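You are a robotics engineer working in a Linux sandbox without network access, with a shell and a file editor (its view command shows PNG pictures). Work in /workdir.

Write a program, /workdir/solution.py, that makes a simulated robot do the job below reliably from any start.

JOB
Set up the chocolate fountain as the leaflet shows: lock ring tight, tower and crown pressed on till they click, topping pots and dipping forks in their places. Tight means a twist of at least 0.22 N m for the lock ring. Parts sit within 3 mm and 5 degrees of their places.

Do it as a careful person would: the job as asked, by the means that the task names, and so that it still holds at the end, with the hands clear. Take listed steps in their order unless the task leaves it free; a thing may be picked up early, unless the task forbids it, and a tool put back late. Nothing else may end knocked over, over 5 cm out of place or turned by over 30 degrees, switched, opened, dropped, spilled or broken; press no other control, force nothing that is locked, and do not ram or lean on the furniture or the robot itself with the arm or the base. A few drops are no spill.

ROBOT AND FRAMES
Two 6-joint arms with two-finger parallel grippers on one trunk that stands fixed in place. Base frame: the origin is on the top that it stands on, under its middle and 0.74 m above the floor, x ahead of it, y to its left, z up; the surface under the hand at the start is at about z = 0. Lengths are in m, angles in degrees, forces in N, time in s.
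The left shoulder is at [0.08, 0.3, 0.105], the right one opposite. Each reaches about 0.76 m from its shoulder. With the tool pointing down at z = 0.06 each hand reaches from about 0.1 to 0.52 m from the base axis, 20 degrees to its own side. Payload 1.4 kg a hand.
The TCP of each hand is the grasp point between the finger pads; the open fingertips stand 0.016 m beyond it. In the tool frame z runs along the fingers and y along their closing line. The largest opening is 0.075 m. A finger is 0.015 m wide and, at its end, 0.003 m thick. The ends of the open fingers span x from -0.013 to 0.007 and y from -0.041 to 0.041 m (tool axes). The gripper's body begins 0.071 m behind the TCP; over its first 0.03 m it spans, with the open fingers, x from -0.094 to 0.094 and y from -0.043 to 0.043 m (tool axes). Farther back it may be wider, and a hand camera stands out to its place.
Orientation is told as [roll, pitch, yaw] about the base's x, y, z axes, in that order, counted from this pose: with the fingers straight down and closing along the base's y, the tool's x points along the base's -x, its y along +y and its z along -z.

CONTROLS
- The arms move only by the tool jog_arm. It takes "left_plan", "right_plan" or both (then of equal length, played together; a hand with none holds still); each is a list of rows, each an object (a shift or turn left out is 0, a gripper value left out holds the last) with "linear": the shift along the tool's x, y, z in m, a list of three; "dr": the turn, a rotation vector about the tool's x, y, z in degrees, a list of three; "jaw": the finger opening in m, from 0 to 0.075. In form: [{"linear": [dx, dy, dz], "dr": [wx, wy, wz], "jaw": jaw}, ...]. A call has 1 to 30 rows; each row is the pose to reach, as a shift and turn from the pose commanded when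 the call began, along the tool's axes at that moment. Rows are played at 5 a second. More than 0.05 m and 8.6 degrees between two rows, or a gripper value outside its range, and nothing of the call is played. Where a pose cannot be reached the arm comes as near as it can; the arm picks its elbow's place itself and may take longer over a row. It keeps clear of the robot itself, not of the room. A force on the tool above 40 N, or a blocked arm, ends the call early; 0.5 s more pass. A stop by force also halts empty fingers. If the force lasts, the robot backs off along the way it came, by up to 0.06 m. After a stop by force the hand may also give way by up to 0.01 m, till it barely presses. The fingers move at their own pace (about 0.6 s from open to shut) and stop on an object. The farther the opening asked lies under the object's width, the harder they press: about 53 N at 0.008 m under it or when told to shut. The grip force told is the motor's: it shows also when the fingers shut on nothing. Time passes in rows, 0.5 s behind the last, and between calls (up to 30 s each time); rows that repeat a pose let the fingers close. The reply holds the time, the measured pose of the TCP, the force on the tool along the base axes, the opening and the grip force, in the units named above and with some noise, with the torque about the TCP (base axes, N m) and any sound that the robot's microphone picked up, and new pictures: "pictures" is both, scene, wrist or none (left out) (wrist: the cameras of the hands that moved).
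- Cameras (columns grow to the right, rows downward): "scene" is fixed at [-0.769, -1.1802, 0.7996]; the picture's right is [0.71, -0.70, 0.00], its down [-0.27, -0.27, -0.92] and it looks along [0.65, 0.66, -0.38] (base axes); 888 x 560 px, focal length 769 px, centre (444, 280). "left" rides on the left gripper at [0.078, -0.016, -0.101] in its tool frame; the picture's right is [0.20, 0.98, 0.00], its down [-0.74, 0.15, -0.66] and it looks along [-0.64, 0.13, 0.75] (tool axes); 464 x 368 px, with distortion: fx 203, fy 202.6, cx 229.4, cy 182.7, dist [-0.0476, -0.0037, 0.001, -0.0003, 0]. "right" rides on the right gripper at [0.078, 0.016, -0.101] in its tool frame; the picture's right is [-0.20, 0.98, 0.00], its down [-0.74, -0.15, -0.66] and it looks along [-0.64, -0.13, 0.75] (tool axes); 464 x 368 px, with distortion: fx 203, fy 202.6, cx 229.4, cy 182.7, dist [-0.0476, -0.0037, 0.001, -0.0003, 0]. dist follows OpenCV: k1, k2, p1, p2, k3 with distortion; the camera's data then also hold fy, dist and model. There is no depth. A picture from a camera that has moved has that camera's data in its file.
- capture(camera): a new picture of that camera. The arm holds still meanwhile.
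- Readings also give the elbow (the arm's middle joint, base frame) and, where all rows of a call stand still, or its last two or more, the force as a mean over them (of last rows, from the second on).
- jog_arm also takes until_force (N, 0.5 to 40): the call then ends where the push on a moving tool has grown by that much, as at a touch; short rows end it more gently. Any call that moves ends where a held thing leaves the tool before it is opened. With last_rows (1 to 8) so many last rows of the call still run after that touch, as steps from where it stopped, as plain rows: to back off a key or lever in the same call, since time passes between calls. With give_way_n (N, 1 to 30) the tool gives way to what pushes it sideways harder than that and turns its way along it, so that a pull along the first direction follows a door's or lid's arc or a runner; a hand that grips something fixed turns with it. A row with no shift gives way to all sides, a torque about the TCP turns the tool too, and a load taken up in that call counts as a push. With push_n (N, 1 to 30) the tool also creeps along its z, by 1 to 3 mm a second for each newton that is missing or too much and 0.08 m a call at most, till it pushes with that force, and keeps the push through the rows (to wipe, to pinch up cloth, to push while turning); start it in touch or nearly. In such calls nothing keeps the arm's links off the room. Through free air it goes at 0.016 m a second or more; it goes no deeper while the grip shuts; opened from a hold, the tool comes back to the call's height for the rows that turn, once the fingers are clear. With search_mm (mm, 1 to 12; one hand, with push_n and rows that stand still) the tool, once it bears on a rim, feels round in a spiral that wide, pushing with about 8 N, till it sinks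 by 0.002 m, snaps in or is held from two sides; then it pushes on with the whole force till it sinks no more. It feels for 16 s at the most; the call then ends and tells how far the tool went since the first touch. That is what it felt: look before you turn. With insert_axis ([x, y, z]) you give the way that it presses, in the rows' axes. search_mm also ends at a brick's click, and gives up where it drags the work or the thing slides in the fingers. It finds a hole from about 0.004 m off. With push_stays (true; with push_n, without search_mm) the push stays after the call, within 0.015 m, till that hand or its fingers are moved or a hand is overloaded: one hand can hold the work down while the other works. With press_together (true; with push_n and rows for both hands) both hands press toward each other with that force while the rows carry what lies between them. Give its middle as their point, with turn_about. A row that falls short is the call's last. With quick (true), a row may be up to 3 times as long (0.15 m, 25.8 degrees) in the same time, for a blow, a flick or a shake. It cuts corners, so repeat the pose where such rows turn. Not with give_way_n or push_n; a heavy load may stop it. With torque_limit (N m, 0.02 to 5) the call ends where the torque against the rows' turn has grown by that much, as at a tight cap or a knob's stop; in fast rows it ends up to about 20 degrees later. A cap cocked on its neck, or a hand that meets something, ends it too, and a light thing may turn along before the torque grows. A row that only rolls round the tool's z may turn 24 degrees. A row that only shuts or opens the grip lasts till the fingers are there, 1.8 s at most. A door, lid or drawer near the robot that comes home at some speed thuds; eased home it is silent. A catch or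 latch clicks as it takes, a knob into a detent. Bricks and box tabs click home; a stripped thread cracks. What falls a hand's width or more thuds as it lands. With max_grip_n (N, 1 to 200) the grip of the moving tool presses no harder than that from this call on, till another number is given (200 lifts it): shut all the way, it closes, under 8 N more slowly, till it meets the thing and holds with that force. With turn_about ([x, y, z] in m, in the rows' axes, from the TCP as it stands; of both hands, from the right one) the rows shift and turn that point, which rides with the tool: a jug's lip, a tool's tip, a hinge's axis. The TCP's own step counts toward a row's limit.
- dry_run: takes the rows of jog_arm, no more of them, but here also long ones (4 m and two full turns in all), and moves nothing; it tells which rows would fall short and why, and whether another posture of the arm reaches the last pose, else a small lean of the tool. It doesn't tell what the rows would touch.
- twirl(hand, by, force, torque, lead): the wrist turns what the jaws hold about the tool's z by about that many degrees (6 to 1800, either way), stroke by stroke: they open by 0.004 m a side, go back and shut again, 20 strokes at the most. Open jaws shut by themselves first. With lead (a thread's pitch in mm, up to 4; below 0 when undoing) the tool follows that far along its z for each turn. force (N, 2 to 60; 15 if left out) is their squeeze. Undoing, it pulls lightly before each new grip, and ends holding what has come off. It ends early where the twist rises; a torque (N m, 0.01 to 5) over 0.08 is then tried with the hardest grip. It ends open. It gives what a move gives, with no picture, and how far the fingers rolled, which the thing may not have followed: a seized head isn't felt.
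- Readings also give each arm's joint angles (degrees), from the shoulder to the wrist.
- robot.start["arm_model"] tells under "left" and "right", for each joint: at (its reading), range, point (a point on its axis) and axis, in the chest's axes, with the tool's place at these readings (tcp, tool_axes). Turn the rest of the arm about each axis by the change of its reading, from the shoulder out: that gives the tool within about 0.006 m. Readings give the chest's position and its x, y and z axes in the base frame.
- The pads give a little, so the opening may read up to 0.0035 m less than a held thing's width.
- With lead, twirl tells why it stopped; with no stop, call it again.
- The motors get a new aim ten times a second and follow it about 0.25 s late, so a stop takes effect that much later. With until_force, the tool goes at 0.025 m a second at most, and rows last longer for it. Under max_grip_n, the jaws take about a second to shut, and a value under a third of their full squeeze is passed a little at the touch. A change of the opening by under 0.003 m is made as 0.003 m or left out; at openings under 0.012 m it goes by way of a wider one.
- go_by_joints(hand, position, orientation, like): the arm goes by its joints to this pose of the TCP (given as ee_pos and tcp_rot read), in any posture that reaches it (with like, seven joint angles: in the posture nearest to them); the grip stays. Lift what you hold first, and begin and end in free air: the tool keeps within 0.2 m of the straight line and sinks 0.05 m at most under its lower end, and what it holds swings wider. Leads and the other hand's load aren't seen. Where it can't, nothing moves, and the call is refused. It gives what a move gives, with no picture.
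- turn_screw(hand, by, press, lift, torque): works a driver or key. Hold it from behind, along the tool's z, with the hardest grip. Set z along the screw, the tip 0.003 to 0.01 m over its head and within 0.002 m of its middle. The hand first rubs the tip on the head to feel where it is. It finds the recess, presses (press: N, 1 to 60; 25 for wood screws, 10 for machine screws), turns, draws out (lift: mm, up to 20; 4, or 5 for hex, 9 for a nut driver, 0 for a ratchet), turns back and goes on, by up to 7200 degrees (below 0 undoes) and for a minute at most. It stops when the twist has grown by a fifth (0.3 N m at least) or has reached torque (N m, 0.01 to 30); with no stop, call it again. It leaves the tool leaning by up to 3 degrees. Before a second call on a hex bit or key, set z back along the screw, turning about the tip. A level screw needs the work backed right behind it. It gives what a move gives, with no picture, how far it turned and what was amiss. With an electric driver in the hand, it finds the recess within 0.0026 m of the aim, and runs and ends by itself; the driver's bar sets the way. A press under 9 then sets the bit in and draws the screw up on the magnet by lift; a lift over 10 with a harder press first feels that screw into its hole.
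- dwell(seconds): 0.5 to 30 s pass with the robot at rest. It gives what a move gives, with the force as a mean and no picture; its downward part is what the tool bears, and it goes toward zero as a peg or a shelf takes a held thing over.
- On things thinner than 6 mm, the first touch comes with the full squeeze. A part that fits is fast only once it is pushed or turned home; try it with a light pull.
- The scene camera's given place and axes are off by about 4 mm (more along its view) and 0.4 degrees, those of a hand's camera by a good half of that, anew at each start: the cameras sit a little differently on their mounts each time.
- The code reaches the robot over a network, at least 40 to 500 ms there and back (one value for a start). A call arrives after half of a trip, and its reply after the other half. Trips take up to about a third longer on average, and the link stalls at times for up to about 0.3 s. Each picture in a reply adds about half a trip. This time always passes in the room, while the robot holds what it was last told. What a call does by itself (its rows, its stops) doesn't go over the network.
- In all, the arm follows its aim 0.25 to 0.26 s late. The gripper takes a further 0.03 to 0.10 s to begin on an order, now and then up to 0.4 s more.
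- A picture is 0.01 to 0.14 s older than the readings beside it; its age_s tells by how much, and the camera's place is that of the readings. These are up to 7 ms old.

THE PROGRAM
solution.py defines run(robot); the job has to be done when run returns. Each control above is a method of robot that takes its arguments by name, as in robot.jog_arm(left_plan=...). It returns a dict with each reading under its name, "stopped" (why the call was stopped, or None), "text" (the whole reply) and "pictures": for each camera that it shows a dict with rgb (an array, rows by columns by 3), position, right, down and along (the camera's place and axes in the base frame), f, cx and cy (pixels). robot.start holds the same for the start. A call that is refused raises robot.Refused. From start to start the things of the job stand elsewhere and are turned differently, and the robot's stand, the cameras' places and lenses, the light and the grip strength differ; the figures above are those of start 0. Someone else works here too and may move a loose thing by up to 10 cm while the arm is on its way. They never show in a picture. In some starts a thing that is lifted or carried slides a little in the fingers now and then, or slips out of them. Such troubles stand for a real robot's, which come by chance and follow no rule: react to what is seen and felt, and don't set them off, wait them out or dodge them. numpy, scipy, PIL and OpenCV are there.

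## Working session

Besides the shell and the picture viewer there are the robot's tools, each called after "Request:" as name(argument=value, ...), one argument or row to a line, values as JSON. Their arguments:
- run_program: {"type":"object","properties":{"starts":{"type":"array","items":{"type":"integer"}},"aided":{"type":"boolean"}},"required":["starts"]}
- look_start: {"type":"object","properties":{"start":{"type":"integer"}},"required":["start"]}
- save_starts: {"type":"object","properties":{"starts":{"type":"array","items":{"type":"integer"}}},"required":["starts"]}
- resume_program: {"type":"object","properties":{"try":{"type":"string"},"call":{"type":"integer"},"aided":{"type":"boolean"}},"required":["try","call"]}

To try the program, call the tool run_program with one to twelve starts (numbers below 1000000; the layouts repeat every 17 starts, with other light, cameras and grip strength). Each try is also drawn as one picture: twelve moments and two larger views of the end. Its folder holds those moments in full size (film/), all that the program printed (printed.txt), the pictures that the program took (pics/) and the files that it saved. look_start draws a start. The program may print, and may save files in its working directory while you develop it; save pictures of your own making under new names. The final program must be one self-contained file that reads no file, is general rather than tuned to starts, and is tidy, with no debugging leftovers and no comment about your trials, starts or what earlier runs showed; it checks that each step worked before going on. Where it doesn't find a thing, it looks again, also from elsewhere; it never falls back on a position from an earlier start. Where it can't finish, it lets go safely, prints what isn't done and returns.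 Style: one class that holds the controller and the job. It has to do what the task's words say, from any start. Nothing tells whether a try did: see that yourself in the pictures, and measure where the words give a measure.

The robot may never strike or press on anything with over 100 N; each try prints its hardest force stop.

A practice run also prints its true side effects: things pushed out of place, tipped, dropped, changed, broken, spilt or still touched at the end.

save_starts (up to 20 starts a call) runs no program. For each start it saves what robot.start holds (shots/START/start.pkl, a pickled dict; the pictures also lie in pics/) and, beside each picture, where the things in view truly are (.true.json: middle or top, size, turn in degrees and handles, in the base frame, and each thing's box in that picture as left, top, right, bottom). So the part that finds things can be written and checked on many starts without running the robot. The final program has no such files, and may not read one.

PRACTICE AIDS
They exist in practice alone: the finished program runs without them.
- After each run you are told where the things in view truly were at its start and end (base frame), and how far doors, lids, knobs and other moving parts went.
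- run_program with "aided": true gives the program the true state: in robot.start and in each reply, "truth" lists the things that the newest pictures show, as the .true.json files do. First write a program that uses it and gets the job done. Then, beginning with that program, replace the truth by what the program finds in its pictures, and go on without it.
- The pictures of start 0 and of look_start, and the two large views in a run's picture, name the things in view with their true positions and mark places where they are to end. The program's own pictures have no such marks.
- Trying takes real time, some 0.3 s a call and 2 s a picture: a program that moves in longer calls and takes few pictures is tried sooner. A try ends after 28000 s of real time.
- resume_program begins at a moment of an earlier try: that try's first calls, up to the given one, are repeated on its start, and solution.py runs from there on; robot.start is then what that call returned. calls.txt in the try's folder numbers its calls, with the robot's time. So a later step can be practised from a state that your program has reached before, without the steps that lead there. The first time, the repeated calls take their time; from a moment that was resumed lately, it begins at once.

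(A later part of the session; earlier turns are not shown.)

```bash
cd /workdir; cat src/b_shapes.py src/d_init.py
```

```text
# Round bodies are closed (radius, height) outlines: up the outside, down the inside.
HOUSING = [(0, 9), (67.6, 9), (60.2, 64.9), (56.4, 69.2), (7.06, 69.2), (7.06, 87), (2.9, 87),
           (2.9, 100), (0.8, 103), (0, 103)]
SEAT = [(29, 9), (29, 15.8), (25.9, 15.8), (25.9, 9)]
HOLE = [(11.3, 44.6), (11.3, 44.9), (5.7, 44.9), (5.7, 44.6)]
BASIN = [(8.7, 0), (59, 0), (65.6, 2), (70.3, 5.8), (73.3, 11.3), (77.8, 28.8), (81.6, 29.6), (81.6, 30),
         (76.3, 30), (71, 11.5), (68.5, 7), (64.5, 4.2), (59, 3.2), (8.7, 3.2)]
RING = [(8.5, 0), (23.5, 0), (23.5, 13), (12.6, 13), (13.1, 17), (11.6, 22), (8.5, 22)]
AUGER = [(0, 0), (6.3, 0), (6.3, 13.5), (4.5, 13.5), (4.5, 106), (6.3, 106), (6.3, 121), (4, 124), (0, 124)]
TOWER = [(14.2, 0), (23, 0), (23, 34.8), (20.5, 34.8), (20.5, 64.9), (18, 64.9), (18, 94.8), (15.5, 94.8),
         (15.5, 120), (13.2, 120)]
LARGE = [(58, 0), (57.2, 5.5), (53.8, 10), (48.3, 13.9), (39, 17.1), (23.7, 18.8), (23.7, 29),
         (20.9, 29), (20.9, 17)]
MEDIUM = [(47, 0), (46, 5.8), (43.6, 9.3), (39.6, 12.5), (33, 15.5), (21.1, 16.7), (21.1, 27),
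          (18.4, 27), (18.4, 15)]
SMALL = [(36, 0), (35.3, 5.4), (33.7, 8.4), (30.3, 11.7), (26.1, 13.2), (18.6, 14.5), (18.6, 25),
         (15.9, 25), (15.9, 13)]
CROWN = [(16.2, 0), (18.6, 0), (18.6, 11.5), (25, 20.8), (24.7, 21), (16.4, 11.4), (12.1, 11.4),
         (12.1, 8), (16.2, 8)]
POT = [(0, 0), (22.9, 0), (23.5, 32), (21.3, 32), (21.3, 24.5), (0, 24.5)]
FORK = [(0, 0), (1.6, 0), (1.6, 64), (3.8, 64), (5.9, 69.7), (6, 101.7), (3.9, 105), (0, 105)]

SEATS = {'white pot': (-124.3, 34.5), 'pink pot': (-124.3, -34.5)}
HOLES = {'yellow fork': (125.4, 40), 'teal fork': (125.4, 0), 'red fork': (125.4, -40)}
# Things that can lie on their sides: the lean of the axis, and the height of its middle.
LYING = {'tower': (94.8, 20.9), 'auger': (90, 12.2), **dict.fromkeys(HOLES, (86.4, 4.9))}
SHAPES = {
    'base': dict(outline=HOUSING, colour='pink',
                 extras=[(SEAT, at) for at in SEATS.values()] + [(HOLE, at) for at in HOLES.values()],
                 boxes=[((-160, -72, 0), (160, 72, 9), 20), ((108.4, -58, 9), (142.4, 58, 44.6), 0)]),
    'basin': dict(outline=BASIN, colour='grey'),
    'lock ring': dict(outline=RING, colour='dark'),
    'auger': dict(outline=AUGER, colour='grey', helix=(12.05, 15, 106, 17.6)),
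    'tower': dict(outline=TOWER, colour='grey'),
    'large tier': dict(outline=LARGE, colour='grey'),
    'medium tier': dict(outline=MEDIUM, colour='grey'),
    'small tier': dict(outline=SMALL, colour='grey'),
    'crown': dict(outline=CROWN, colour='grey'),
    'white pot': dict(outline=POT, colour='grey'),
    'pink pot': dict(outline=POT, colour='pink'),
    'yellow fork': dict(outline=FORK, colour='yellow'),
    'teal fork': dict(outline=FORK, colour='teal'),
    'red fork': dict(outline=FORK, colour='red'),
}


class Fountain:
    """The controller and the job."""

    def __init__(self, robot):
        self.robot = robot
        self.reading = dict(robot.start)
        self.random = np.random.default_rng(0)
        self.model = {name: self.build(**shape) for name, shape in SHAPES.items()}
        self.aim = {hand: self.read_pose(hand) for hand in SIDE}
        self.mount = {hand: inverse(self.aim[hand]) @ self.told_camera(robot.start['pictures'][hand])
                      for hand in SIDE}
        self.jaw = dict.fromkeys(SIDE, OPEN)
        self.lag = {hand: np.zeros(6) for hand in SIDE}
        self.give = {hand: np.zeros(6) for hand in SIDE}
        self.anchor, self.bearer, self.last_seen, self.hold = {}, {}, {}, {}
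        self.views = []
        self.board, self.board_doubt, self.floor = np.array([345.0, 30, 0]), 50.0, 135.0
        self.sounds, self.detour = '', False
        self.slot, size = {}, 0
        for name in [*SIDE, *SHAPES]:
            count = len(ARM_MEAN) if name in SIDE else 6
            self.slot[name], size = np.arange(size, size + count), size + count
        self.scale = {name: size + index for index, name in enumerate(SHAPES)}
        self.state = np.zeros(size + len(SHAPES))
        self.spread = np.diag(np.r_[np.zeros(size + 1), np.full(len(SHAPES) - 1, SCALE_SPREAD ** 2)])
        self.posture = {hand: self.joints(hand) for hand in SIDE}
        for hand in SIDE:
            self.state[self.slot[hand]] = ARM_MEAN
            self.reset(self.slot[hand], np.diag(ARM_SPREAD ** 2))

    # ---- Kinematics ----

    def read_pose(self, hand):
        """The tool's pose as the motors tell it."""
        roll, pitch, yaw = self.reading[hand + '_tcp_rot']
        place = 1000 * np.array(self.reading[hand + '_ee_pos'])
        return shift(*place) @ turn('z', yaw) @ turn('y', pitch) @ turn('x', roll) @ turn('y', 180)

    def opening(self, hand):
        return 1000 * self.reading[hand + '_finger_gap']

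    def joints(self, hand):
        return self.told_joints(hand, self.read_pose(hand))

    @staticmethod
    def chain(hand, q, foot=np.eye(4)):
        """The frames of the shoulder, the elbow, the two wrist joints and the tool."""
        side = SIDE[hand]
        q = np.moveaxis(np.asarray(q, float), -1, 0)
        shoulder = shift(60, 300 * side, 105) @ foot @ turn('z', -side * q[0]) @ shift(20, 0, 0)
        elbow = shoulder @ turn('y', q[1]) @ shift(0, 0, UPPER_ARM)
        wrist = elbow @ turn('y', q[2] - ELBOW_BEND) @ shift(0, 0, FOREARM)
        swivel = wrist @ turn('y', q[3] + ELBOW_BEND) @ shift(0, 0, WRIST)
        tool = swivel @ turn('x', side * (90 - q[4])) @ turn('z', -side * q[5]) @ shift(*TCP)
        return shoulder, elbow, wrist, swivel, tool

    @staticmethod
    def told_joints(hand, tool):
        """The joint angles at which the motors would tell these tool poses."""
        side = SIDE[hand]
        x, y, z = np.moveaxis((tool @ shift(*np.negative(TCP)))[..., :3, 3] - (60, 300 * side, 105), -1, 0)
        heading = atan(y, x)
        local = turn('z', -heading) @ tool
        pitch = atan(local[..., 0, 2], local[..., 2, 2]) % 360
        swivel = np.degrees(np.arcsin(np.clip(local[..., 1, 2], -1, 1)))
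        out, up = np.hypot(x, y) - 20 - WRIST * sin(pitch), z - WRIST * cos(pitch)
        bend = (out ** 2 + up ** 2 - UPPER_ARM ** 2 - FOREARM ** 2) / (2 * UPPER_ARM * FOREARM)
        bend = np.degrees(np.arccos(np.clip(bend, -1, 1)))
        shoulder = atan(out, up) - atan(FOREARM * sin(bend), UPPER_ARM + FOREARM * cos(bend))
        elbow = bend + ELBOW_BEND
        return np.stack([-side * heading, shoulder, elbow, pitch - shoulder - elbow, 90 + side * swivel,
                         -side * atan(local[..., 1, 0], local[..., 1, 1])], -1)

    def links(self, hand, q, state=None):
        """Where the arm's frames truly are at these readings."""
        errors = (self.state if state is None else state)[..., self.slot[hand]]
        q = np.asarray(q, float)
        pitch = q[..., 1:4].sum(-1)
        wrist = (0.98 + 0.6 * sin(q[..., 4])) * sin(pitch)
        elbow = wrist + 4.57 * sin(q[..., 1] + q[..., 2] - ELBOW_BEND)
        loads = np.stack([elbow + 7.9 * sin(q[..., 1]), elbow, wrist, 0.6 * cos(pitch) * -cos(q[..., 4])], -1)
        true = q + errors[..., OFFSETS]
        true[..., 1:5] += errors[..., SAG] * loads
        *frames, tool = self.chain(hand, true, twist(errors[..., FOOT]))
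        return (*frames, tool @ twist(errors[..., REST]))

    def solve(self, hand, tool):
        """The readings at which the tool truly has these poses."""
        q = self.told_joints(hand, tool)
        for _ in range(3):
            q = self.told_joints(hand, self.chain(hand, q)[-1] @ inverse(self.links(hand, q)[-1]) @ tool)
        return q

    def joint_room(self, hand, q):
        """How far the joints are from their limits, both as read and truly."""
        offsets = self.state[self.slot[hand]][OFFSETS]
        return np.minimum(q + np.minimum(offsets, 0) - JOINT_LOW, JOINT_HIGH - q - np.maximum(offsets, 0)).min(-1)

    # ---- Shape models ----

    @staticmethod
    def build(outline, colour, extras=(), boxes=(), helix=None):
        """A thing's edges, its surfaces and its distance fields."""
        curves, normals, cones, sides, fields = [], [], [], [], []
        for body, (x, y) in [(outline, (0, 0)), *extras]:
            corners = np.array(body, float)
            steps = np.roll(corners, -1, 0) - corners
            ways = steps / norm(steps)[:, None]
            for (r, z), (dr, dz), way, before in zip(corners, steps, ways, np.roll(ways, 1, 0)):
                if r > 2:
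                    around = np.linspace(0, 360, int(6.3 * r))
                    curves.append(np.c_[x + r * cos(around), y + r * sin(around), z + 0 * around])
                    faces = np.array([way, before if way @ before > cos(38) else -way])
                    normals.append(carry(turn('z', around[1:]), np.c_[faces[:, 1], (0, 0), -faces[:, 0]]))
                if r + dr / 2 > 0:
                    cones.append((x, y, r, z, dr, dz or 0.01))
                if dz > 1.5:
                    shares = np.arange(1, np.hypot(dr, dz) - 0.5) / np.hypot(dr, dz)
                    sides += [(x, y, r + dr * s, z + dz * s, dr / dz) for s in shares]
            solid = np.zeros((2 * int(corners[:, 1].max() + 2 * FAR), 2 * int(corners[:, 0].max() + FAR)), np.uint8)
            cv2.fillPoly(solid, [np.int32(np.round(2 * (corners + (0, FAR))))], 1)
            if body is outline:
                z, r = np.argwhere(solid).T / 2 - [[FAR], [0]]
                picks = np.searchsorted(np.cumsum(r), np.linspace(0, r.sum(), 42)[1:-1])
                around = 137.5 * np.arange(40)
                spots = np.c_[r[picks] * cos(around), r[picks] * sin(around), z[picks]]
            if helix:
                solid[2 * (FAR + helix[1]):2 * (FAR + helix[2]), :int(2 * helix[0])] = 1
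            fields.append(((x, y), cv2.distanceTransform(1 - solid, cv2.DIST_L2, 5) / 2 - 3.0 * solid))
        for (x0, y0, z0), (x1, y1, z1), trim in boxes:
            lines = [((x0 + trim, y, z1), (x1 - trim, y, z1)) for y in (y0, y1)]
            lines += [((x, y0 + trim, z1), (x, y1 - trim, z1)) for x in (x0, x1)]
            lines += [((x, y, z0), (x, y, z1)) for x in (x0, x1) for y in (y0, y1) if not trim]
            curves += [np.linspace(a, b, int(norm(np.subtract(b, a)) / 2)) for a, b in lines]
        if helix:
            r, low, high, pitch = helix
            z = np.arange(low, high, pitch / 6.3 / r)
            curves.append(np.c_[r * cos(360 * z / pitch), r * sin(360 * z / pitch), z])
        points = np.vstack([(c[1:] + c[:-1]) / 2 for c in curves])
        tangents = np.vstack([np.diff(c, axis=0) for c in curves])
        normals = np.vstack(normals)
        normals = np.vstack([normals, np.zeros((len(points) - len(normals), 2, 3))])
        radius, height = np.max(outline, 0)
        middle = np.array([0, 0, height / 2])
        return SimpleNamespace(points=points, tangents=tangents / norm(tangents)[:, None], normals=normals,
                               cones=np.array(cones),
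                               sides=np.array(sides), boxes=[box[:2] for box in boxes], fields=fields,
                               radius=radius, height=height, middle=middle,
                               extent=norm(points - middle).max() + 5, colour=colour, spots=spots,
                               helix=helix)

    def gap(self, name, points):
        """The distance of points in a thing's frame from that thing, exact up to FAR."""
        model, gaps = self.model[name], []
        for (x, y), field in model.fields:
            row = np.clip(2 * (points[:, 2] + FAR) + 0.5, 0, field.shape[0] - 1)
            column = np.clip(2 * np.hypot(points[:, 0] - x, points[:, 1] - y) + 0.5, 0, field.shape[1] - 1)
            gaps.append(field[row.astype(int), column.astype(int)])
        gaps += [norm(points - np.clip(points, low, high)) for low, high in model.boxes]
        return np.min(gaps, 0)

    def hides(self, name, points, eye):
        """Which points the thing hides from the eye, all in the thing's frame."""
        model = self.model[name]
        length = norm(eye - points)
        ray = (eye - points) / length[:, None]
        x, y, r, z, dr, dz = model.cones.T
        px, py, pz = points[:, :1] - x, points[:, 1:2] - y, points[:, 2:] - z
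        wide, widening = r + pz * dr / dz, ray[:, 2:] * dr / dz
        a = ray[:, :1] ** 2 + ray[:, 1:2] ** 2 - widening ** 2 + 1e-12
        b = px * ray[:, :1] + py * ray[:, 1:2] - wide * widening
        square = b * b - a * (px * px + py * py - wide * wide)
        hidden = np.zeros(len(points), bool)
        for sign in (-1, 1):
            far = (sign * np.sqrt(np.maximum(square, 0)) - b) / a
            share = (pz + far * ray[:, 2:]) / dz
            hidden |= ((square > 0) & (far > 1.5) & (far < length[:, None]) & (share > 0) & (share < 1)).any(1)
        for low, high in model.boxes:
            one, other = (np.add(low, 0.4) - points) / (ray + 1e-9), (np.add(high, -0.4) - points) / (ray + 1e-9)
            enters, leaves = np.minimum(one, other).max(1), np.maximum(one, other).min(1)
            hidden |= (enters < leaves) & (leaves > 0) & (enters < length)
        if model.helix:
            r, low, high, pitch = model.helix
            path = points[:, None] + np.linspace(1.5, 45, 30)[:, None] * ray[:, None]
            phase = np.floor(path[..., 2] / pitch - np.unwrap(np.arctan2(path[..., 1], path[..., 0])) / (2 * np.pi))
            within = (norm(path[..., :2]) < r) & (path[..., 2] > low) & (path[..., 2] < high)
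            hidden |= (within[:, 1:] & (np.diff(phase) != 0)).any(1)
        return hidden

    def edges(self, name, seen, camera=None):
        """Points and tangents of the edges that show when the thing is at `seen` before a camera.

        Given the camera's pose, edges behind other things are left out too.
        """
        model = self.model[name]
        eye = inverse(seen)[:3, 3]
        stride = max(1, round(norm(eye - model.middle) / 160))
        x, y, r, z, slope = model.sides[::stride].T
        grazing = (r + slope * (eye[2] - z)) / (np.hypot(eye[0] - x, eye[1] - y) + 1e-9)
        facing = (model.normals[::stride] * (eye - model.points[::stride])[:, None]).sum(-1)
        rim = facing.prod(1) <= 0
        points, tangents = [model.points[::stride][rim]], [model.tangents[::stride][rim]]
        for sign in (-1, 1):
            at = atan(eye[1] - y, eye[0] - x) + sign * np.degrees(np.arccos(np.clip(grazing, -1, 1)))
            points.append(np.c_[x + r * cos(at), y + r * sin(at), z][abs(grazing) < 0.98])
            tangents.append(np.c_[slope * cos(at), slope * sin(at), np.ones(len(z))][abs(grazing) < 0.98])
        points, tangents = np.vstack(points), np.vstack(tangents)
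        shows = np.flatnonzero(~self.hides(name, points, eye))
        local = carry(seen, points[shows])
        cells = np.floor(80 * local[:, :2] / np.maximum(local[:, 2:], 1)) @ (1, 100000)
        shows = shows[np.sort(np.unique(cells, return_index=True)[1])]
        points, tangents = points[shows], tangents[shows]
        for other in self.anchor if camera is not None else ():
            into = inverse(self.pose(other)) @ camera
            near = to_segment(self.model[other].middle, into[:3, 3], carry(into @ seen, model.middle[None])[0])
            if other != name and near < model.extent + self.model[other].extent:
                shows = ~self.hides(other, carry(into @ seen, points), into[:3, 3])
                points, tangents = points[shows], tangents[shows]
        return points, tangents
```

```bash
cd /workdir; cat src/e_vision.py src/g_find.py
```

```text
    # ---- Pictures ----

    @staticmethod
    def told_camera(picture):
        pose = shift(*(1000 * np.array(picture['position'])))
        axes = np.column_stack([picture['right'], picture['down'], picture['along']])
        pose[:3, :3] = Rotation.from_matrix(axes).as_matrix()
        return pose

    @staticmethod
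    def project(view, points):
        """The pixels of points in the camera's frame."""
        lens = view.lens
        depth = np.maximum(points[..., 2], 1.0)
        x, y = points[..., 0] / depth, points[..., 1] / depth
        k1, k2, p1, p2, k3 = lens['dist']
        square = np.minimum(x * x + y * y, 3.0)
        scale = 1 + square * (k1 + square * (k2 + square * k3))
        return np.stack([lens['f'] * (x * scale + 2 * p1 * x * y + p2 * (square + 2 * x * x)) + lens['cx'],
                         lens['fy'] * (y * scale + 2 * p2 * x * y + p1 * (square + 2 * y * y)) + lens['cy']], -1)

    @staticmethod
    def pick_pixels(image, pixels, *layer):
        """An image's values at these pixels; outside it, those at its border."""
        columns = np.clip(pixels[..., 0] + 0.5, 0, image.shape[1] - 1).astype(int)
        rows = np.clip(pixels[..., 1] + 0.5, 0, image.shape[0] - 1).astype(int)
        return image[(rows, columns, *layer)]

    def uncovered(self, view):
        """The part of a picture that the hand itself doesn't cover."""
        covered = np.ones(view.lens['rgb'].shape[:2], np.uint8)
        covered[3:-3, 3:-3] = 0
        half = view.gap / 2
        pieces = [[(x, side * y, z) for z, back, thick in pair for x in (back, FINGER_EDGE)
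                   for y in (half, half + thick)] for pair in zip(FINGER, FINGER[1:]) for side in (-1, 1)]
        pieces.append([(x, y, z) for x in (-94, 8) for y in (-45, 45) for z in (-62, -160)])
        for piece in pieces:
            pixels = self.project(view, carry(inverse(view.mount), np.array(piece, float)))
            cv2.fillConvexPoly(covered, cv2.convexHull(np.int32(pixels)), 1)
        return cv2.dilate(covered, np.ones((7, 7), np.uint8)) == 0

    def look(self, hand):
        """Takes a picture with a hand's camera."""
        picture = self.robot.capture(camera=hand)['pictures'][hand]
        view = SimpleNamespace(hand=hand, q=self.joints(hand), lens=picture, maps={},
                               gap=self.opening(hand),
                               mount=inverse(self.read_pose(hand)) @ self.told_camera(picture),
                               image=cv2.GaussianBlur(picture['rgb'].astype(np.float32), (0, 0), 0.7))
        view.free = self.uncovered(view)
        self.loosen(hand, np.exp(-norm(view.q - self.posture[hand]) / 25))
        self.posture[hand] = view.q
        return view

    def camera(self, view, state=None):
        state = self.state if state is None else state
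        error = twist(state[..., self.slot[view.hand][MOUNT]])
        return self.links(view.hand, view.q, state)[-1] @ view.mount @ error

    @staticmethod
    def edge_map(view, blur):
        """How clearly an edge of each of eight directions passes near each pixel."""
        if blur not in view.maps:
            across, down = cv2.Sobel(view.image, -1, 1, 0) / 8, cv2.Sobel(view.image, -1, 0, 1) / 8
            layers = []
            for angle in np.arange(8) * 22.5:
                strength = norm(across * cos(angle) + down * sin(angle))
                strength = np.maximum(strength - 1.5 * norm(down * cos(angle) - across * sin(angle)) - 1, 0)
                strength = np.float32(view.free * strength / (strength + 4))
                near = cv2.GaussianBlur(cv2.dilate(strength, np.ones((2 * blur - 1,) * 2)), (0, 0), 0.6 * blur)
                layers.append((near - 0.7 * cv2.blur(near, (31, 31))) * view.free)
            view.maps[blur] = np.stack(layers, -1).astype(np.float16)
        return view.maps[blur]

    @staticmethod
    def colour_map(view, colour):
        """How well each pixel fits a colour, from 0 to 1."""
        if colour not in view.maps:
            red, green, blue = np.moveaxis(np.log(view.image + 4), -1, 0)
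            warm, cool = red - green, blue - green
            ramp = lambda value, no, yes: np.clip((value - no) / (yes - no), 0, 1)
            fits = {'pink': lambda: ramp(warm, 0.2, 0.4) * ramp(cool, -0.08, 0.05),
                    'red': lambda: ramp(warm, 0.6, 0.9),
                    'teal': lambda: ramp(warm, -0.15, -0.4),
                    'yellow': lambda: ramp(cool, -0.8, -1.1) * ramp(warm, 0.6, 0.4),
                    'grey': lambda: ramp(abs(warm) + abs(cool), 0.55, 0.35),
                    'dark': lambda: ramp(green - np.median(green[view.free]), -0.4, -0.7)}
            view.maps[colour] = np.float16(fits[colour]() * view.free)
        return view.maps[colour]

    def tint(self, view, name, seen):
        """The share of a thing's body that has its colour in the picture."""
        model = self.model[name]
        pixels = self.project(view, carry(seen, model.spots))
        fits = self.pick_pixels(self.colour_map(view, model.colour), pixels).sum(-1, dtype=float)
        return fits / (self.pick_pixels(view.free, pixels).sum(-1) + 2)

    def score(self, view, name, seen, guesses, blur, camera=None):
        """How well the picture bears out each of many poses before the camera, all near `seen`."""
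        points, tangents = self.edges(name, seen, camera)
        stride = max(1, len(points) // 120)
        points, tangents = points[::stride], tangents[::stride]
        pixels = self.project(view, carry(guesses, points))
        along = self.project(view, carry(seen, points + 0.1 * tangents)) - self.project(view, carry(seen, points))
        direction = np.round(atan(along[:, 0], -along[:, 1]) / 22.5).astype(int) % 8
        found = self.pick_pixels(self.edge_map(view, blur), pixels, direction)
        return found.sum(-1, dtype=float) / (len(points) + 5) + 0.15 * self.tint(view, name, guesses)

    def match(self, view, seen, points, tangents, reach):
        """Seeks each edge point in the picture, across the edge and up to `reach` pixels away."""
        pixels = self.project(view, carry(seen, points))
        shows = self.pick_pixels(view.free, pixels)
        points, pixels = points[shows], pixels[shows]
        if not len(points):
            return points, pixels, np.zeros(0), np.zeros(0, bool)
        along = self.project(view, carry(seen, points + 0.1 * tangents[shows])) - pixels
        along /= norm(along)[:, None] + 1e-9
        across = np.c_[-along[:, 1], along[:, 0]]
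        steps = np.arange(-reach - 1, reach + 1.01, 0.5)
        lines = [np.float32(pixels[:, None] + steps[:, None] * across[:, None] + k * along[:, None])
                 for k in (-1, 0, 1)]
        lines = np.array([cv2.remap(view.image, line, None, cv2.INTER_LINEAR) for line in lines])
        profile = lines.mean(0)
        rise = norm(profile[:, 2:] - profile[:, :-2])
        aslant = norm(lines[2] - lines[0])[:, 2:-2] / 2
        peak = (rise[:, 1:-1] >= rise[:, 2:]) & (rise[:, 1:-1] > rise[:, :-2]) & (rise[:, 1:-1] > 2 * aslant)
        merit = peak * np.sqrt(rise[:, 1:-1]) * np.exp(-0.5 * (steps[2:-2] / (0.6 * reach)) ** 2)
        rows, best = np.arange(len(points)), merit.argmax(1) + 1
        before, top, after = (rise[rows, best + k] for k in (-1, 0, 1))
        offset = steps[best + 1] + 0.25 * (before - after) / np.minimum(before - 2 * top + after, -1e-6)
        found = (merit.max(1) > 0) & (top > 2.5)
        return points, across, np.where(found, offset, 0), found

    def refine(self, view, name, seen, expected, doubt, camera=None, reaches=(4, 3, 2, 1.5, 1.5)):
        """Fits a thing's edges to the picture, starting at `seen` and drawn toward `expected`."""
        pull = np.linalg.inv(doubt + 1e-6 * np.eye(6))
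        nudges = twist(np.vstack([np.zeros(6), 0.01 * np.eye(6)]))
        for reach in reaches:
            points, across, offset, found = self.match(view, seen, *self.edges(name, seen, camera), reach)
            pixels = self.project(view, carry(seen @ nudges, points))
            slopes = ((pixels[1:] - pixels[0]) * across).sum(-1).T / 0.01
            strayed, step = untwist(inverse(expected) @ seen), np.zeros(6)
            for _ in range(3):
                weights = found / (1 + ((offset - slopes @ step) / (0.3 * reach)) ** 2) / 0.7 ** 2
                knows = slopes.T @ (slopes * weights[:, None])
                step = np.linalg.solve(knows + pull, slopes.T @ (weights * offset) - pull @ strayed)
            seen = seen @ twist(step)
        left = offset - slopes @ step
        hits = (found & (abs(left) < 0.7)).sum()
        strayed = untwist(inverse(expected) @ seen)
        return SimpleNamespace(seen=seen, knows=knows, urge=slopes.T @ (weights * left), hits=hits,
                               count=len(points), share=hits / (len(points) + 3), surprise=strayed @ pull @ strayed)

    # ---- The filter ----

    def reset(self, indices, doubt):
        self.spread[indices] = self.spread[:, indices] = 0
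        self.spread[np.ix_(indices, indices)] = doubt

    def loosen(self, hand, kept):
        """Keeps only a share of the arm's left-over error, as after a change of posture."""
        rest = self.slot[hand][REST]
        self.state[rest] *= kept
        self.spread[rest] *= kept
        self.spread[:, rest] *= kept
        self.spread[rest, rest] += (1 - kept ** 2) * ARM_SPREAD[REST] ** 2

    def held(self, hand):
        return next((name for name in self.anchor if self.bearer[name] == hand), None)

    def pose(self, name, state=None):
        """The pose in the room of a thing or a tool."""
        state = self.state if state is None else state
        if name in SIDE:
            return self.links(name, self.joints(name), state)[-1]
        pose = self.anchor[name] @ twist(state[..., self.slot[name]])
        return self.pose(self.bearer[name], state) @ pose if self.bearer[name] else pose

    def middle(self, name):
        return carry(self.pose(name), self.model[name].middle[None])[0]

    def suppose(self, name, pose, spread, bearer=None):
        """Starts a thing's estimate anew, on the board, on the base or in a hand."""
        self.anchor[name] = inverse(self.pose(bearer)) @ pose if bearer else pose
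        self.bearer[name] = bearer
        self.state[self.slot[name]] = 0
        self.reset(self.slot[name], 0)
        self.unsettle(name, spread)

    def unsettle(self, name, spread):
        """Widens the doubt about a thing: along and about the room's axes, or the tool's if it's held."""
        frame = self.pose(self.bearer[name]) @ shift(0, 0, 10) if self.bearer[name] in SIDE else shift(*self.middle(name))
        frame = inverse(self.pose(name)) @ frame
        slopes = untwist(frame @ twist(0.001 * np.diag(spread)) @ inverse(frame)) / 0.001
        self.spread[np.ix_(self.slot[name], self.slot[name])] += slopes.T @ slopes

    def predict(self, view, name, state):
        """A thing's pose before the camera, and how that changes with the state."""
        used = np.concatenate([self.slot[key] for key in {view.hand, name, self.bearer[name] or name}])
        used = np.append(used, self.scale[name])
        states = np.tile(state, (len(used) + 1, 1))
        states[np.arange(len(used)) + 1, used] += 0.001
        seen = inverse(self.camera(view, states)) @ self.pose(name, states)
        seen[:, :3, 3] *= 1 + states[:, self.scale[name], None] / 100
        slopes = np.zeros((6, len(state)))
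        slopes[:, used] = untwist(inverse(seen[0]) @ seen[1:]).T / 0.001
        return seen[0], slopes

    def locate(self, view, name):
        """The best fit of a thing within the doubt that the filter has of it."""
        expected, slopes = self.predict(view, name, self.state)
        doubt = slopes @ self.spread @ slopes.T + 1e-6 * np.eye(6)
        camera = self.camera(view)
        points = self.edges(name, expected, camera)[0]
        pixels = self.project(view, carry(expected, points))
        if self.pick_pixels(view.free, pixels).sum() < 12:
            return None
        root = np.linalg.cholesky(doubt)
        draws = self.random.normal(size=(1500, 6))
        wander = np.median(norm(self.project(view, carry(expected @ twist(draws[:40] @ root.T), points)) - pixels))
        starts = [expected]
        if wander > 1.5:
            for blur, scatter in ((3, 0), (2, 3.0), (1, 1.5)):
                if scatter:
                    draws = np.repeat(draws[:25], 30, 0) + self.random.normal(size=(750, 6)) * min(scatter / wander, 0.7)
                else:
                    draws *= 1.4
                merit = self.score(view, name, expected, expected @ twist(draws @ root.T), blur, camera)
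                draws = draws[np.argsort(0.002 * norm(draws) ** 2 - merit)]
            starts += list(expected @ twist(draws[[0, 3, 12]] @ root.T))
        fits = [self.refine(view, name, start, expected, doubt, camera) for start in starts]
        return max(fits, key=lambda fit: fit.share - 0.003 * fit.surprise)

    def absorb(self, view, name, fit):
        """Updates the filter with a fit."""
        soften = np.eye(6) + fit.knows @ np.diag([0.2, 0.2, 0.2, 0.15, 0.15, 0.15]) ** 2
        knows, urge = np.linalg.solve(soften, fit.knows), np.linalg.solve(soften, fit.urge)
        state = self.state
        for _ in range(3):
            seen, slopes = self.predict(view, name, state)
            before = untwist(inverse(fit.seen) @ seen) + slopes @ (self.state - state)
            gain = self.spread @ slopes.T @ np.linalg.inv(np.eye(6) + knows @ slopes @ self.spread @ slopes.T)
            state = self.state + gain @ (urge - knows @ before)
        self.state = state
        self.spread -= gain @ knows @ slopes @ self.spread
        self.spread = (self.spread + self.spread.T) / 2

    def observe(self, view, name, least=0.45):
        """Measures a thing in a picture; tells whether it was there."""
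        fit = self.locate(view, name)
        if fit is None or fit.share < least or fit.surprise > 40:
            return False
        self.absorb(view, name, fit)
        return True

    # ---- Finding things ----

    def visit(self, hand, options, cost):
        """Goes to the cheapest reachable row of joints and takes a picture there."""
        for q in options[np.argsort(cost)[:4]]:
            if self.travel(hand, q):
                self.views.append(self.look(hand))
                return self.views[-1]
        return None

    def spot_base(self, view):
        """Seeks the base at each large pink patch of a picture, at any heading."""
        count, _, boxes, middles = cv2.connectedComponentsWithStats(np.uint8(self.colour_map(view, 'pink') > 0.5))
        camera, lens, best = self.camera(view), view.lens, None
        for patch in 1 + np.argsort(-boxes[1:, cv2.CC_STAT_AREA])[:3]:
            ray = camera[:3, :3] @ [*((middles[patch] - (lens['cx'], lens['cy'])) / lens['f']), 1]
            x, y, _ = camera[:3, 3] + ray * (60 - camera[2, 3]) / min(ray[2], -0.1)
            if boxes[patch, cv2.CC_STAT_AREA] < 600 or abs(y) > 330:
                continue
            steps = np.mgrid[-28:29:4, -28:29:4].reshape(2, -1)
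            poses = shift(x + steps[0], y + steps[1], BOARD) @ turn('z', np.arange(0, 360, 4.0))[:, None]
            seen = inverse(camera) @ poses
            merit = np.array([self.score(view, 'base', row[len(row) // 2], row, 3) for row in seen])
            for heading in np.argsort(-merit.max(1))[:5]:
                pose = poses[heading, merit[heading].argmax()]
                self.suppose('base', pose, (30, 30, 0.05, 0.02, 0.02, 5))
                fit = self.locate(view, 'base')
                if fit and (best is None or fit.share > best[0].share):
                    best = fit, pose
        self.anchor.pop('base', None)
        if best is None or best[0].share < 0.45:
            return False
        self.suppose('base', best[1], (30, 30, 0.05, 0.02, 0.02, 5))
        self.absorb(view, 'base', best[0])
        return True

    def find_base(self, hand):
        for target in ((240, 10, 50), (240, 100, 50), (240, -80, 50), (330, 10, 50)):
            options = self.viewpoints(hand, target, (300, 380), (0, 35))
            view = self.visit(hand, options, norm(options - self.joints(hand)))
            if view and self.spot_base(view):
                return True
        return False

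    def calibrate(self, hand, count=10):
        """Learns an arm's errors from pictures of the base, taken in widely differing postures."""
        options = self.viewpoints(hand, self.pose('base')[:3, 3] + (0, 0, 40), (210, 330), (0, 60), 12000)
        chosen, path = [np.argmin(norm(options - self.joints(hand)))], [self.joints(hand)]
        while len(chosen) < count:
            chosen.append(np.argmax(norm((options[:, None] - options[chosen]) * (1, 1, 1, 1, 1, 0.5)).min(1)))
        seen = 0
        while chosen:
            index = min(chosen, key=lambda i: norm(options[i] - self.joints(hand)))
            chosen.remove(index)
            view = self.visit(hand, options[[index]], [0])
            seen += bool(view and self.observe(view, 'base'))
        return seen

    def park(self, hand):
        return norm(self.joints(hand) - PARKED) < 5 or self.travel(hand, PARKED)

    def make_way(self, hand):
        """Parks the other arm."""
        return all(self.park(other) for other in SIDE if other != hand)

    def quality(self, view, cameras, points):
        """How poorly each camera pose shows each point, in mm of an upright view's distance."""
        around = np.array([(0, 0, 0), (18, 0, 0), (-18, 0, 0), (0, 18, 0), (0, -18, 0)])
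        local = carry(inverse(cameras), (points + around[:, None]).reshape(-1, 3))
        local = local.reshape(local.shape[:-2] + (5, -1, 3))
        shows = self.pick_pixels(view.free, self.project(view, local)).all(-2)
        above = np.maximum(cameras[..., 2, 3, None] - points[:, 2], 1)
        return np.where(shows, norm(local[..., 0, :, :]) ** 2 / above, np.inf)

    def survey(self, hand, points, times=3, most=8):
        """Takes pictures from above till each point shows well in several of them."""
        last = self.look(hand)
        targets = points[self.random.choice(len(points), 12)]
        options = np.vstack([self.viewpoints(hand, target, (220, 310), (0, 35), 1000) for target in targets])
        good = self.quality(last, self.links(hand, options)[-1] @ self.mount[hand], points) < 380
        wanted, views = np.full(len(points), float(times)), []
        while len(views) < most and len(options) and (good @ wanted).max() > 0.04 * len(points):
            gain = good @ wanted
            view = self.visit(hand, options, norm(options - self.joints(hand)) / 1000 - gain / gain.max())
            if view is None:
                break
            self.observe(view, 'base')
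            views.append(view)
            wanted = np.maximum(wanted - (self.quality(view, self.camera(view), points) < 380), 0)
            fresh = norm(options - view.q) > 15
            options, good = options[fresh], good[fresh]
        return views

    def best_views(self, views, point, count):
        """The pictures that show a point best: near, steep and clear of the hand."""
        costs = [self.quality(view, camera, point[None])[0] for view, camera in views]
        return [views[i] for i in np.argsort(costs)[:count] if costs[i] < 900]

    def attitudes(self, name, fallen):
        """The ways a thing may rest with its middle over the origin, each with its spread."""
        middle = self.model[name].middle
        if fallen:
            tip, height = LYING[name]
            return [(shift(0, 0, BOARD + height) @ turn('z', heading) @ turn('y', tip) @ shift(*-middle),
                     (4, 4, 1.5, 2, 2, 5)) for heading in range(0, 360, 8)]
        if name == 'auger':
            return [(shift(0, 0, BOARD) @ turn('z', spin), (3, 3, 0.7, 1, 1, 25)) for spin in range(0, 360, 60)]
        if name in SEATS:
            return [(shift(0, 0, BOARD - 1), (6, 6, 3, 8, 8, 0.1))]
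        if name in HOLES:
            return [(shift(0, 0, BOARD + 5), (3, 3, 0.7, 2, 2, 0.1))]
        return [(shift(0, 0, BOARD), (3, 3, 0.7, 0.5, 0.5, 0.1))]

    def candidates(self, name, views, attitudes, cells):
        """The likeliest distinct poses of a thing in these 40 mm cells of the board."""
        model, found = self.model[name], []
        others = [other for other in self.anchor if other != name and self.bearer[other] not in SIDE]
        steps = np.mgrid[-18:20:4, -18:20:4].reshape(2, -1)
        height = carry(attitudes[0][0], model.middle[None])[0, 2]
        for x, y in cells:
            middles = np.c_[x + steps[0], y + steps[1], np.full(len(steps.T), height)]
            middles = middles[(self.things_gap(middles, others) > 0.7 * model.radius)
                              & (self.fixed_gap(middles) + 2 * self.board_doubt > -5)]
            chosen = self.best_views(views, np.array([x, y, height]), 3) if len(middles) else []
            for attitude, spread in attitudes if chosen else ():
                poses = shift(middles[:, 0], middles[:, 1], 0) @ attitude
                seen = [inverse(camera) @ poses for _, camera in chosen]
                tint = np.mean([self.tint(view, name, row) for (view, _), row in zip(chosen, seen)], 0)
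                if tint.max() < 0.1:
                    break
                if tint.max() > 0.3:
                    merit = np.mean([self.score(view, name, row[len(row) // 2], row, 2)
                                     for (view, _), row in zip(chosen, seen)], 0)
                    found.append((merit.max(), poses[merit.argmax()], spread))
        distinct = []
        for _, pose, spread in sorted(found, key=lambda entry: -entry[0])[:200]:
            if all(norm(pose[:3, 3] - other[:3, 3]) > 12 for other, _ in distinct):
                distinct.append((pose, spread))
        return distinct[:6 + len(attitudes) // 3]

    def try_pose(self, name, views, pose, spread):
        """How well the pictures bear out a thing near this pose, and the pose that fits best."""
        kept = self.state.copy(), self.spread.copy(), dict(self.anchor)
        self.suppose(name, pose, spread)
        merits = []
        for view, camera in self.best_views(views, carry(pose, self.model[name].middle[None])[0], 3):
            self.loosen(view.hand, 0)
            fit = self.locate(view, name)
            if fit:
                merits.append(fit.share * min(1, 0.4 + self.tint(view, name, fit.seen)) - 0.004 * fit.surprise)
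                self.absorb(view, name, fit)
        pose = self.pose(name)
        self.state, self.spread, self.anchor = kept
        return sum(merits) / (len(merits) + 0.2), pose

    def search(self, name, views, cells):
        """Seeks a thing in these pictures, and keeps it if it's there."""
        self.anchor.pop(name, None)
        views = [(view, self.camera(view)) for view in views]
        for fallen in (False, True)[:1 + (name in LYING)]:
            tries = [(*self.try_pose(name, views, pose, spread), spread)
                     for pose, spread in self.candidates(name, views, self.attitudes(name, fallen), cells)]
            self.tries = tries
            merit, pose, spread = max(tries, key=lambda entry: entry[0], default=(0, None, None))
            if merit > 0.35:
                self.suppose(name, pose, spread)
                return True
        return False

    def forget(self, name):
        """Gives up the estimate of a thing that isn't where it should be."""
        self.last_seen[name] = self.middle(name)
        del self.anchor[name]
        self.bearer[name] = None

    def find(self, name):
        """Looks anew for a thing: round the place where it was, then all over the board."""
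        areas = [CELLS]
        if name in self.last_seen:
            areas.insert(0, CELLS[norm(CELLS - self.last_seen[name][:2]) < 140])
        for cells in areas:
            views = []
            for hand, side in SIDE.items():
                own = cells[(side * cells[:, 1] > 0) if len(cells) > 60 else np.full(len(cells), side * cells[:, 1].mean() > 0)]
                if len(own):
                    self.make_way(hand)
                    views += self.survey(hand, np.c_[own, np.full(len(own), 25.0)])
            if self.search(name, views, cells):
                return True
        return False
```

```bash
cd /workdir; cat src/f_motion.py src/h_plan.py
```

```text
    # ---- Clearance and paths ----

    @staticmethod
    def finger_balls(gap):
        balls = []
        for z, back, thick in FINGER[:-1]:
            r = thick / 2
            balls += [(x, side * (gap / 2 + r), min(z, FINGER[0][0] - r), r) for side in (-1, 1)
                      for x in np.linspace(back + r, FINGER_EDGE - r, 3 + (z < -5) + 2 * (z < -40))]
        return np.array(balls)

    def hand_balls(self, hand, gap):
        """The hand as balls (x, y, z, radius) in the tool's frame; the camera's is the last."""
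        lens = self.mount[hand] @ shift(0, 0, -14)
        body = [(x, y, -74, 13) for x in np.linspace(-82, -6, 5) for y in np.linspace(-32, 32, 4)]
        body += [(-84, 0, -96, 17)] + [(-44, 0, z, 31) for z in (-100, -125, -150, -175)]
        body += [(*p, 7) for p in np.linspace((-5, 0, -123), lens[:3, 3], 6)[:-1]] + [(*lens[:3, 3], 18)]
        return np.vstack([self.finger_balls(gap), body])

    @staticmethod
    def arm_balls(frames):
        """The upper arm, the forearm and the wrist's motors as centres and radii."""
        shoulder, elbow, wrist = (frame[..., None, :3, 3] for frame in frames[:3])
        shares = np.linspace(0, 1, 7)[:, None]
        motor = carry(frames[3], np.array([(-42.0, 0, 0), (-65, 0, 0)]))
        centres = np.concatenate([shoulder + shares * (elbow - shoulder), elbow + shares * (wrist - elbow), motor], -2)
        return centres, np.r_[np.full(14, 42.0), 37, 37]

    def fixed_gap(self, points):
        """The distance from the leaflet behind the board, the cloths at its ends and the forks' holder."""
        x, y, z = np.moveaxis(points - self.board, -1, 0)
        leaflet = np.maximum((192 - x) * cos(30) + z * sin(30), np.maximum(abs(y) - 215, z - 270))
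        right_cloth = np.maximum(np.maximum(y + 440, z - 120), x - 110)
        left_cloth = np.maximum(np.maximum(455 - y, z - 55), x - 120)
        holder = np.maximum(np.maximum(abs(x - 137) - 20, abs(y + 360) - 60), z - 38)
        peg = np.maximum(np.hypot(x - 65, y + 135) - 3, z - 23)
        return np.min([leaflet, right_cloth, left_cloth, holder, peg], 0) - self.board_doubt

    def things_gap(self, points, names):
        flat = points.reshape(-1, 3)
        gaps = np.full(len(flat), float(FAR))
        for name in names:
            model, pose = self.model[name], self.pose(name)
            near = np.flatnonzero(norm(flat - carry(pose, model.middle[None])) < model.extent + FAR)
            gaps[near] = np.minimum(gaps[near], self.gap(name, carry(inverse(pose), flat[near])))
        return gaps.reshape(points.shape[:-1])

    def clearance(self, hand, q, opening=None, load=None):
        """The least free space round the arm at each row of joints, negative where they can't be had.

        `load` holds the points of a carried thing in the tool's frame. With the `opening` of
        a grip, the fingers' ends are meant to come close to things.
        """
        frames = self.links(hand, q)
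        balls = self.hand_balls(hand, opening or self.opening(hand))
        if load is not None:
            balls = np.vstack([np.c_[load, np.zeros(len(load))], balls])
        arm, arm_radii = self.arm_balls(frames)
        centres = np.concatenate([arm[:, 7:], carry(frames[-1], balls[:, :3])], 1)
        radii = np.r_[arm_radii[7:], balls[:, 3]]
        other = next(key for key in SIDE if key != hand)
        names = [name for name in self.anchor if name != self.held(hand)]
        gaps = np.min([centres[..., 2] - (BOARD if opening else self.floor), self.fixed_gap(centres), self.things_gap(centres, names)], 0)
        gaps = gaps - radii
        if opening:
            tips, fingers = balls[:, 2] >= 0, balls[:, 2] > -62
            gaps[:, -len(balls):] = gaps[:, -len(balls):] * (1 + fingers + tips) + 12 * tips
        room = gaps.min(1)

        robot = to_segment(centres, *MAST) - 55
        for side in SIDE.values():
            robot = np.minimum(robot, to_segment(centres, (60, 300 * side, 0), (60, 300 * side, 100)) - 80)
        shoulder, along = arm[:, :1], arm[:, 6:7] - arm[:, :1]
        share = np.clip(((centres[:, 7:] - shoulder) * along).sum(-1) / UPPER_ARM ** 2, 0, 1)
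        robot[:, 7:] = np.minimum(robot[:, 7:], norm(centres[:, 7:] - shoulder - share[..., None] * along) - 62)
        far = self.links(other, self.joints(other))
        spine = [frame[:3, 3] for frame in far] + [carry(far[3], np.array([[-65.0, 0, 0]]))[0]]
        spine += list(carry(far[4], np.array([(-44.0, 0, -65), self.mount[other][:3, 3]])))
        for a, b, width in ((0, 1, 70), (1, 2, 70), (2, 6, 65), (3, 5, 60), (6, 4, 80), (6, 7, 45)):
            robot = np.minimum(robot, to_segment(centres, spine[a], spine[b]) - width)
        return np.min([room, 4 * (robot - radii).min(1), 10 * (self.joint_room(hand, q) - 1)], 0)

    def load(self, hand):
        """Points all over the thing that a hand holds, in the tool's frame."""
        name = self.held(hand)
        if name is None:
            return None
        points = self.model[name].points
        return carry(inverse(self.pose(hand)) @ self.pose(name), points[::max(1, len(points) // 50)])

    def route(self, hand, goal, margin=14.0):
        """Joint waypoints to the goal through free air, keeping a carried thing about as upright as it is."""
        start, load, name = self.joints(hand), self.load(hand), self.held(hand)
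        ends = np.array([start, goal])
        spare = np.minimum(self.clearance(hand, ends, load=load), margin) - 1.5
        in_hand = inverse(self.pose(hand)) @ self.pose(name) if name else np.eye(4)
        tipping = lean(self.links(hand, ends)[-1] @ in_hand).max() + 12 if name else 180

        def passable(q):
            away = norm(q[:, None] - ends)
            need = np.minimum(spare + 0.5 * away, margin).min(1)
            return (self.clearance(hand, q, load=load) >= need) & (lean(self.links(hand, q)[-1] @ in_hand) <= tipping)

        def free(a, b):
            return passable(np.linspace(a, b, int(abs(b - a).max() / 1.5) + 2)).all()

        if free(start, goal):
            return [goal]
        for scatter in (1.0, 2.0, 3.0):
            shares = self.random.choice([0, 0, 1, 1, 0.25, 0.5, 0.75], size=(600, 1))
            noise = self.random.normal(size=(600, 6)) * self.random.uniform(0.1, scatter, (600, 1))
            nodes = start + shares * (goal - start) + noise * (15, 15, 15, 15, 15, 25)
            if tipping < 45:
                carried = self.links(hand, nodes)[-1] @ in_hand
                upright = shift(*carried[:, :3, 3].T) @ turn('z', atan(carried[:, 1, 0], carried[:, 0, 0]))
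                nodes = self.solve(hand, upright @ inverse(in_hand))
            nodes = np.vstack([ends, nodes[passable(nodes)][:150]])
            cost = norm((nodes[:, None] - nodes) * (1, 1, 1, 0.6, 0.6, 0.4)) ** 1.2 + 10
            cost[0, 1] = cost[1, 0] = 0
            checked = set()
            while len(checked) < 250:
                total, previous = dijkstra(cost, indices=1, return_predecessors=True)
                if np.isinf(total[0]):
                    break
                path = [0]
                while path[-1] != 1:
                    path.append(previous[path[-1]])
                for a, b in zip(path, path[1:]):
                    if (a, b) not in checked:
                        checked.add((a, b))
                        if not free(nodes[a], nodes[b]):
                            cost[a, b] = cost[b, a] = 0
                            break
                else:
                    return list(nodes[path[1:]])
        return None

    # ---- Moving ----

    def take_reply(self, reply):
        self.reading.update({key: value for key, value in reply.items() if key.startswith(tuple(SIDE))})
        self.sounds += str(reply.get('heard', ''))

    def play(self, hand, poses, jaw=None, **options):
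        """Commands poses in the motors' terms; tells whether all of them were played."""
        if jaw is not None:
            self.jaw[hand] = float(np.clip(jaw, 0, OPEN))
        path = [self.aim[hand]]
        for pose in poses:
            step = untwist(inverse(path[-1]) @ pose)
            count = 1 + int(max(norm(step[:3]) / 48, norm(step[3:]) / 8.3))
            path += list(path[-1] @ twist(np.linspace(0, step, count + 1)[1:]))
        for first in range(1, len(path), 30):
            part = np.array(path[first:first + 30])
            rows = [{'linear': (step[:3] / 1000).tolist(), 'dr': step[3:].tolist(), 'jaw': self.jaw[hand] / 1000}
                    for step in untwist(inverse(self.aim[hand]) @ part)]
            reply = self.robot.jog_arm(**{hand + '_plan': rows}, **options)
            self.take_reply(reply)
            self.aim[hand] = part[-1]
            if reply['stopped'] or any('out of reach' in key for key in reply):
                self.aim[hand] = self.read_pose(hand)
                self.lag[hand], self.give[hand] = np.zeros((2, 6))
                return False
        return True

    def follow(self, hand, waypoints, pace=40.0, **options):
        """Plays a path of joint waypoints, easing in and out."""
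        corners = [self.told_joints(hand, self.aim[hand]), *waypoints]
        poses = self.chain(hand, np.vstack([np.linspace(a, b, 150) for a, b in zip(corners, corners[1:])]))[-1]
        steps = untwist(inverse(poses[:-1]) @ poses[1:])
        rows = np.r_[0, np.cumsum(np.maximum(norm(steps[:, :3]) / pace, norm(steps[:, 3:]) / 7))]
        strides = np.arange(int(rows[-1]) + 3)
        strides = np.cumsum(np.minimum(np.minimum(strides, strides[::-1]) + 1, 3) / 3)
        chosen = np.minimum(np.searchsorted(rows, strides / strides[-1] * rows[-1]), len(poses) - 1)
        return self.play(hand, [*poses[chosen], poses[-1]], **options)

    def travel(self, hand, goal):
        """Goes to these joints through free air; tells whether it got there."""
        waypoints = self.route(hand, goal)
        self.lag[hand], self.give[hand] = np.zeros((2, 6))
        return waypoints is not None and self.follow(hand, waypoints, 30.0 if self.held(hand) else 40.0)

    def aimed(self, hand):
        """The true pose that the tool is being drawn to."""
        return self.links(hand, self.told_joints(hand, self.aim[hand]) - self.lag[hand] - self.give[hand])[-1]

    def trace(self, hand, tools, push=0.0, **options):
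        """Takes the tool through true poses, one a row, while it bears straight down with `push` newtons."""
        q = self.solve(hand, np.array(tools))
        heights = self.chain(hand, q[:, None] + np.vstack([np.zeros(6), 0.01 * np.eye(6)]))[-1][..., 2, 3]
        levers = np.degrees(heights[:, 1:] - heights[:, :1]) / 10
        give = -GIVE * levers * np.reshape(push, (-1, 1))
        self.give[hand] = give[-1]
        return self.play(hand, self.chain(hand, q + self.lag[hand] + give)[-1], **options)

    def glide(self, hand, tool, pace=12.0, **options):
        """Takes the tool straight to a true pose."""
        start = self.aimed(hand)
        step = untwist(inverse(start) @ tool)
        shares = np.linspace(0, 1, 2 + int(max(norm(step[:3]) / pace, norm(step[3:]) / 4)))[1:, None]
        return self.trace(hand, start @ twist(shares * step), **options)

    def settle(self, hand, tool, within=0.8):
        """Glides in free air and makes up for the joints' lag; tells whether the tool got near."""
        for _ in range(3):
            if not self.glide(hand, tool):
                return False
            miss = norm(self.pose(hand)[:3, 3] - tool[:3, 3])
            lag = np.clip(self.told_joints(hand, self.aim[hand]) - self.joints(hand), -2, 2)
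            self.lag[hand] += 0.8 * (lag - self.lag[hand])
            if miss < within:
                break
        return miss < within + 3

    def grip(self, hand, opening, **options):
        """Moves the fingers alone."""
        self.play(hand, [self.aim[hand]] * 3, opening, **options)

    def viewpoints(self, hand, target, distances, slants=(0, 55), count=3000):
        """Joint rows from which the camera has the target in the clear part of its picture."""
        uniform = lambda low, high: self.random.uniform(low, high, count)
        cameras = (shift(*target) @ turn('z', uniform(0, 360)) @ turn('y', 180 + uniform(*slants))
                   @ shift(0, 0, -uniform(*distances)) @ turn('z', uniform(0, 360))
                   @ turn('y', uniform(-15, 15)) @ turn('x', uniform(-26, -16)))
        q = self.solve(hand, cameras @ inverse(self.mount[hand]))
        q = q[self.joint_room(hand, q) > 4]
        return q[self.clearance(hand, q, load=self.load(hand)) > 22] if len(q) else q


    # ---- Choosing grips ----

    def place(self, name):
        """The pose that a thing has when it's mounted."""
        return self.pose('base') @ shift(*PLACES[name].at)

    def rate(self, hand, tools, opening, heights):
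        """How comfortably the hand moves between two heights over each of these tool poses."""
        q = self.solve(hand, up(np.linspace(*heights, 4)[:, None], tools))
        room = self.joint_room(hand, q).min(0)
        rating = np.minimum(3 * (room - 3), 20)
        able = rating > 0
        if able.any():
            free = self.clearance(hand, q[:, able].reshape(-1, 6), opening).reshape(4, -1).min(0)
            rating[able] = np.minimum(rating[able], free)
        return np.where(rating > 3, rating - abs(q[0, :, 4] - 90) / 25 - abs(q[0, :, 5]) / 50, -np.inf)

    def best_spin(self, hand, name, pose, grip, heights=(0, LIFT)):
        """The best way round to hold a thing that is at this pose: its rating and the thing's pose."""
        kept = self.state.copy(), self.spread.copy(), dict(self.anchor), dict(self.bearer)
        self.suppose(name, pose, np.zeros(6))
        poses = pose @ turn('z', np.arange(0, 360, 5.0))
        rating = self.rate(hand, poses @ grip.pose, grip.opening, heights)
        if lean(pose) > 45:
            rating[abs((poses @ grip.pose)[:, 2, 1]) > 0.3] = -np.inf
            rating -= 15 * abs((poses @ grip.pose)[:, 2, 1])
        self.state, self.spread, self.anchor, self.bearer = kept
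        return rating.max(), poses[rating.argmax()]

    def sift(self, name, pose, choices, heights=(0, LIFT)):
        """Those choices of a hand and a grip that also do for a thing at this pose, the best first."""
        kept = []
        for choice in choices:
            rating, spun = self.best_spin(choice.hand, name, pose, choice.grip, heights)
            ratings = choice.ratings + [rating]
            if rating > -np.inf:
                kept.append(SimpleNamespace(hand=choice.hand, grip=choice.grip, ratings=ratings,
                                            spun=choice.spun if choice.ratings else spun,
                                            merit=min(ratings) + sum(ratings) / 10 - choice.grip.cost))
        return sorted(kept, key=lambda choice: -choice.merit)

    def choices(self, name, pose, ways=None, heights=(0, LIFT)):
        """The hands and grips that can hold a thing at this pose, the best first."""
        return self.sift(name, pose, [SimpleNamespace(hand=hand, grip=grip, ratings=[])
                                      for hand in SIDE for grip in ways or GRIPS[name]], heights)

    def stopovers(self, name):
        """Free poses on the board from which one grip takes a thing to its place with ease."""
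        way, model = PLACES[name], self.model[name]
        final = self.choices(name, self.place(name), heights=(way.end, way.clear))
        lying = name in HOLES or (name in LYING and lean(self.pose(name)) > 45)
        attitudes = [pose for pose, _ in self.attitudes(name, True)[::4]] if lying else [shift(0, 0, BOARD)]
        spots = self.board + np.mgrid[-130:131:20, -360:361:20, 0:1].reshape(3, -1).T
        poses = shift(*spots.T)[:, None] @ np.array(attitudes)
        points = carry(poses, model.points[::len(model.points) // 24])
        others = [other for other in self.anchor if other != name]
        room = np.minimum(self.things_gap(points, others), self.fixed_gap(points)).min((1, 2))
        room[(abs(points - self.board)[..., :2] > BOARD_HALF).any((1, 2, 3))] = 0
        merit = np.minimum(room, 45) - norm(spots - (350, 0, 0)) / 15
        for _ in range(3 if lying else 12):
            best = np.argmax(np.where(room > 5, merit, -np.inf))
            room[norm(spots - spots[best]) < 45] = 0
            onward = [(choice.merit, index) for index, pose in enumerate(poses[best])
                      for choice in self.sift(name, pose, final)[:1]]
            yield from (poses[best, index] for ease, index in sorted(onward, reverse=True) if ease > EASY)

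    def plan(self, name):
        """The hand and grip that take a thing to its place, or to a stopover if that is awkward; or None."""
        way = PLACES[name]
        first = self.choices(name, self.pose(name))
        best = self.sift(name, self.place(name), first, (way.end, way.clear))[:1]
        self.detour = False
        if first and not (best and best[0].merit > EASY - 4):
            for spot in self.stopovers(name):
                for choice in self.sift(name, spot, first)[:1]:
                    if not best or choice.merit > best[0].merit + 4:
                        self.detour = True
                        return choice
        return best[0] if best else None
```

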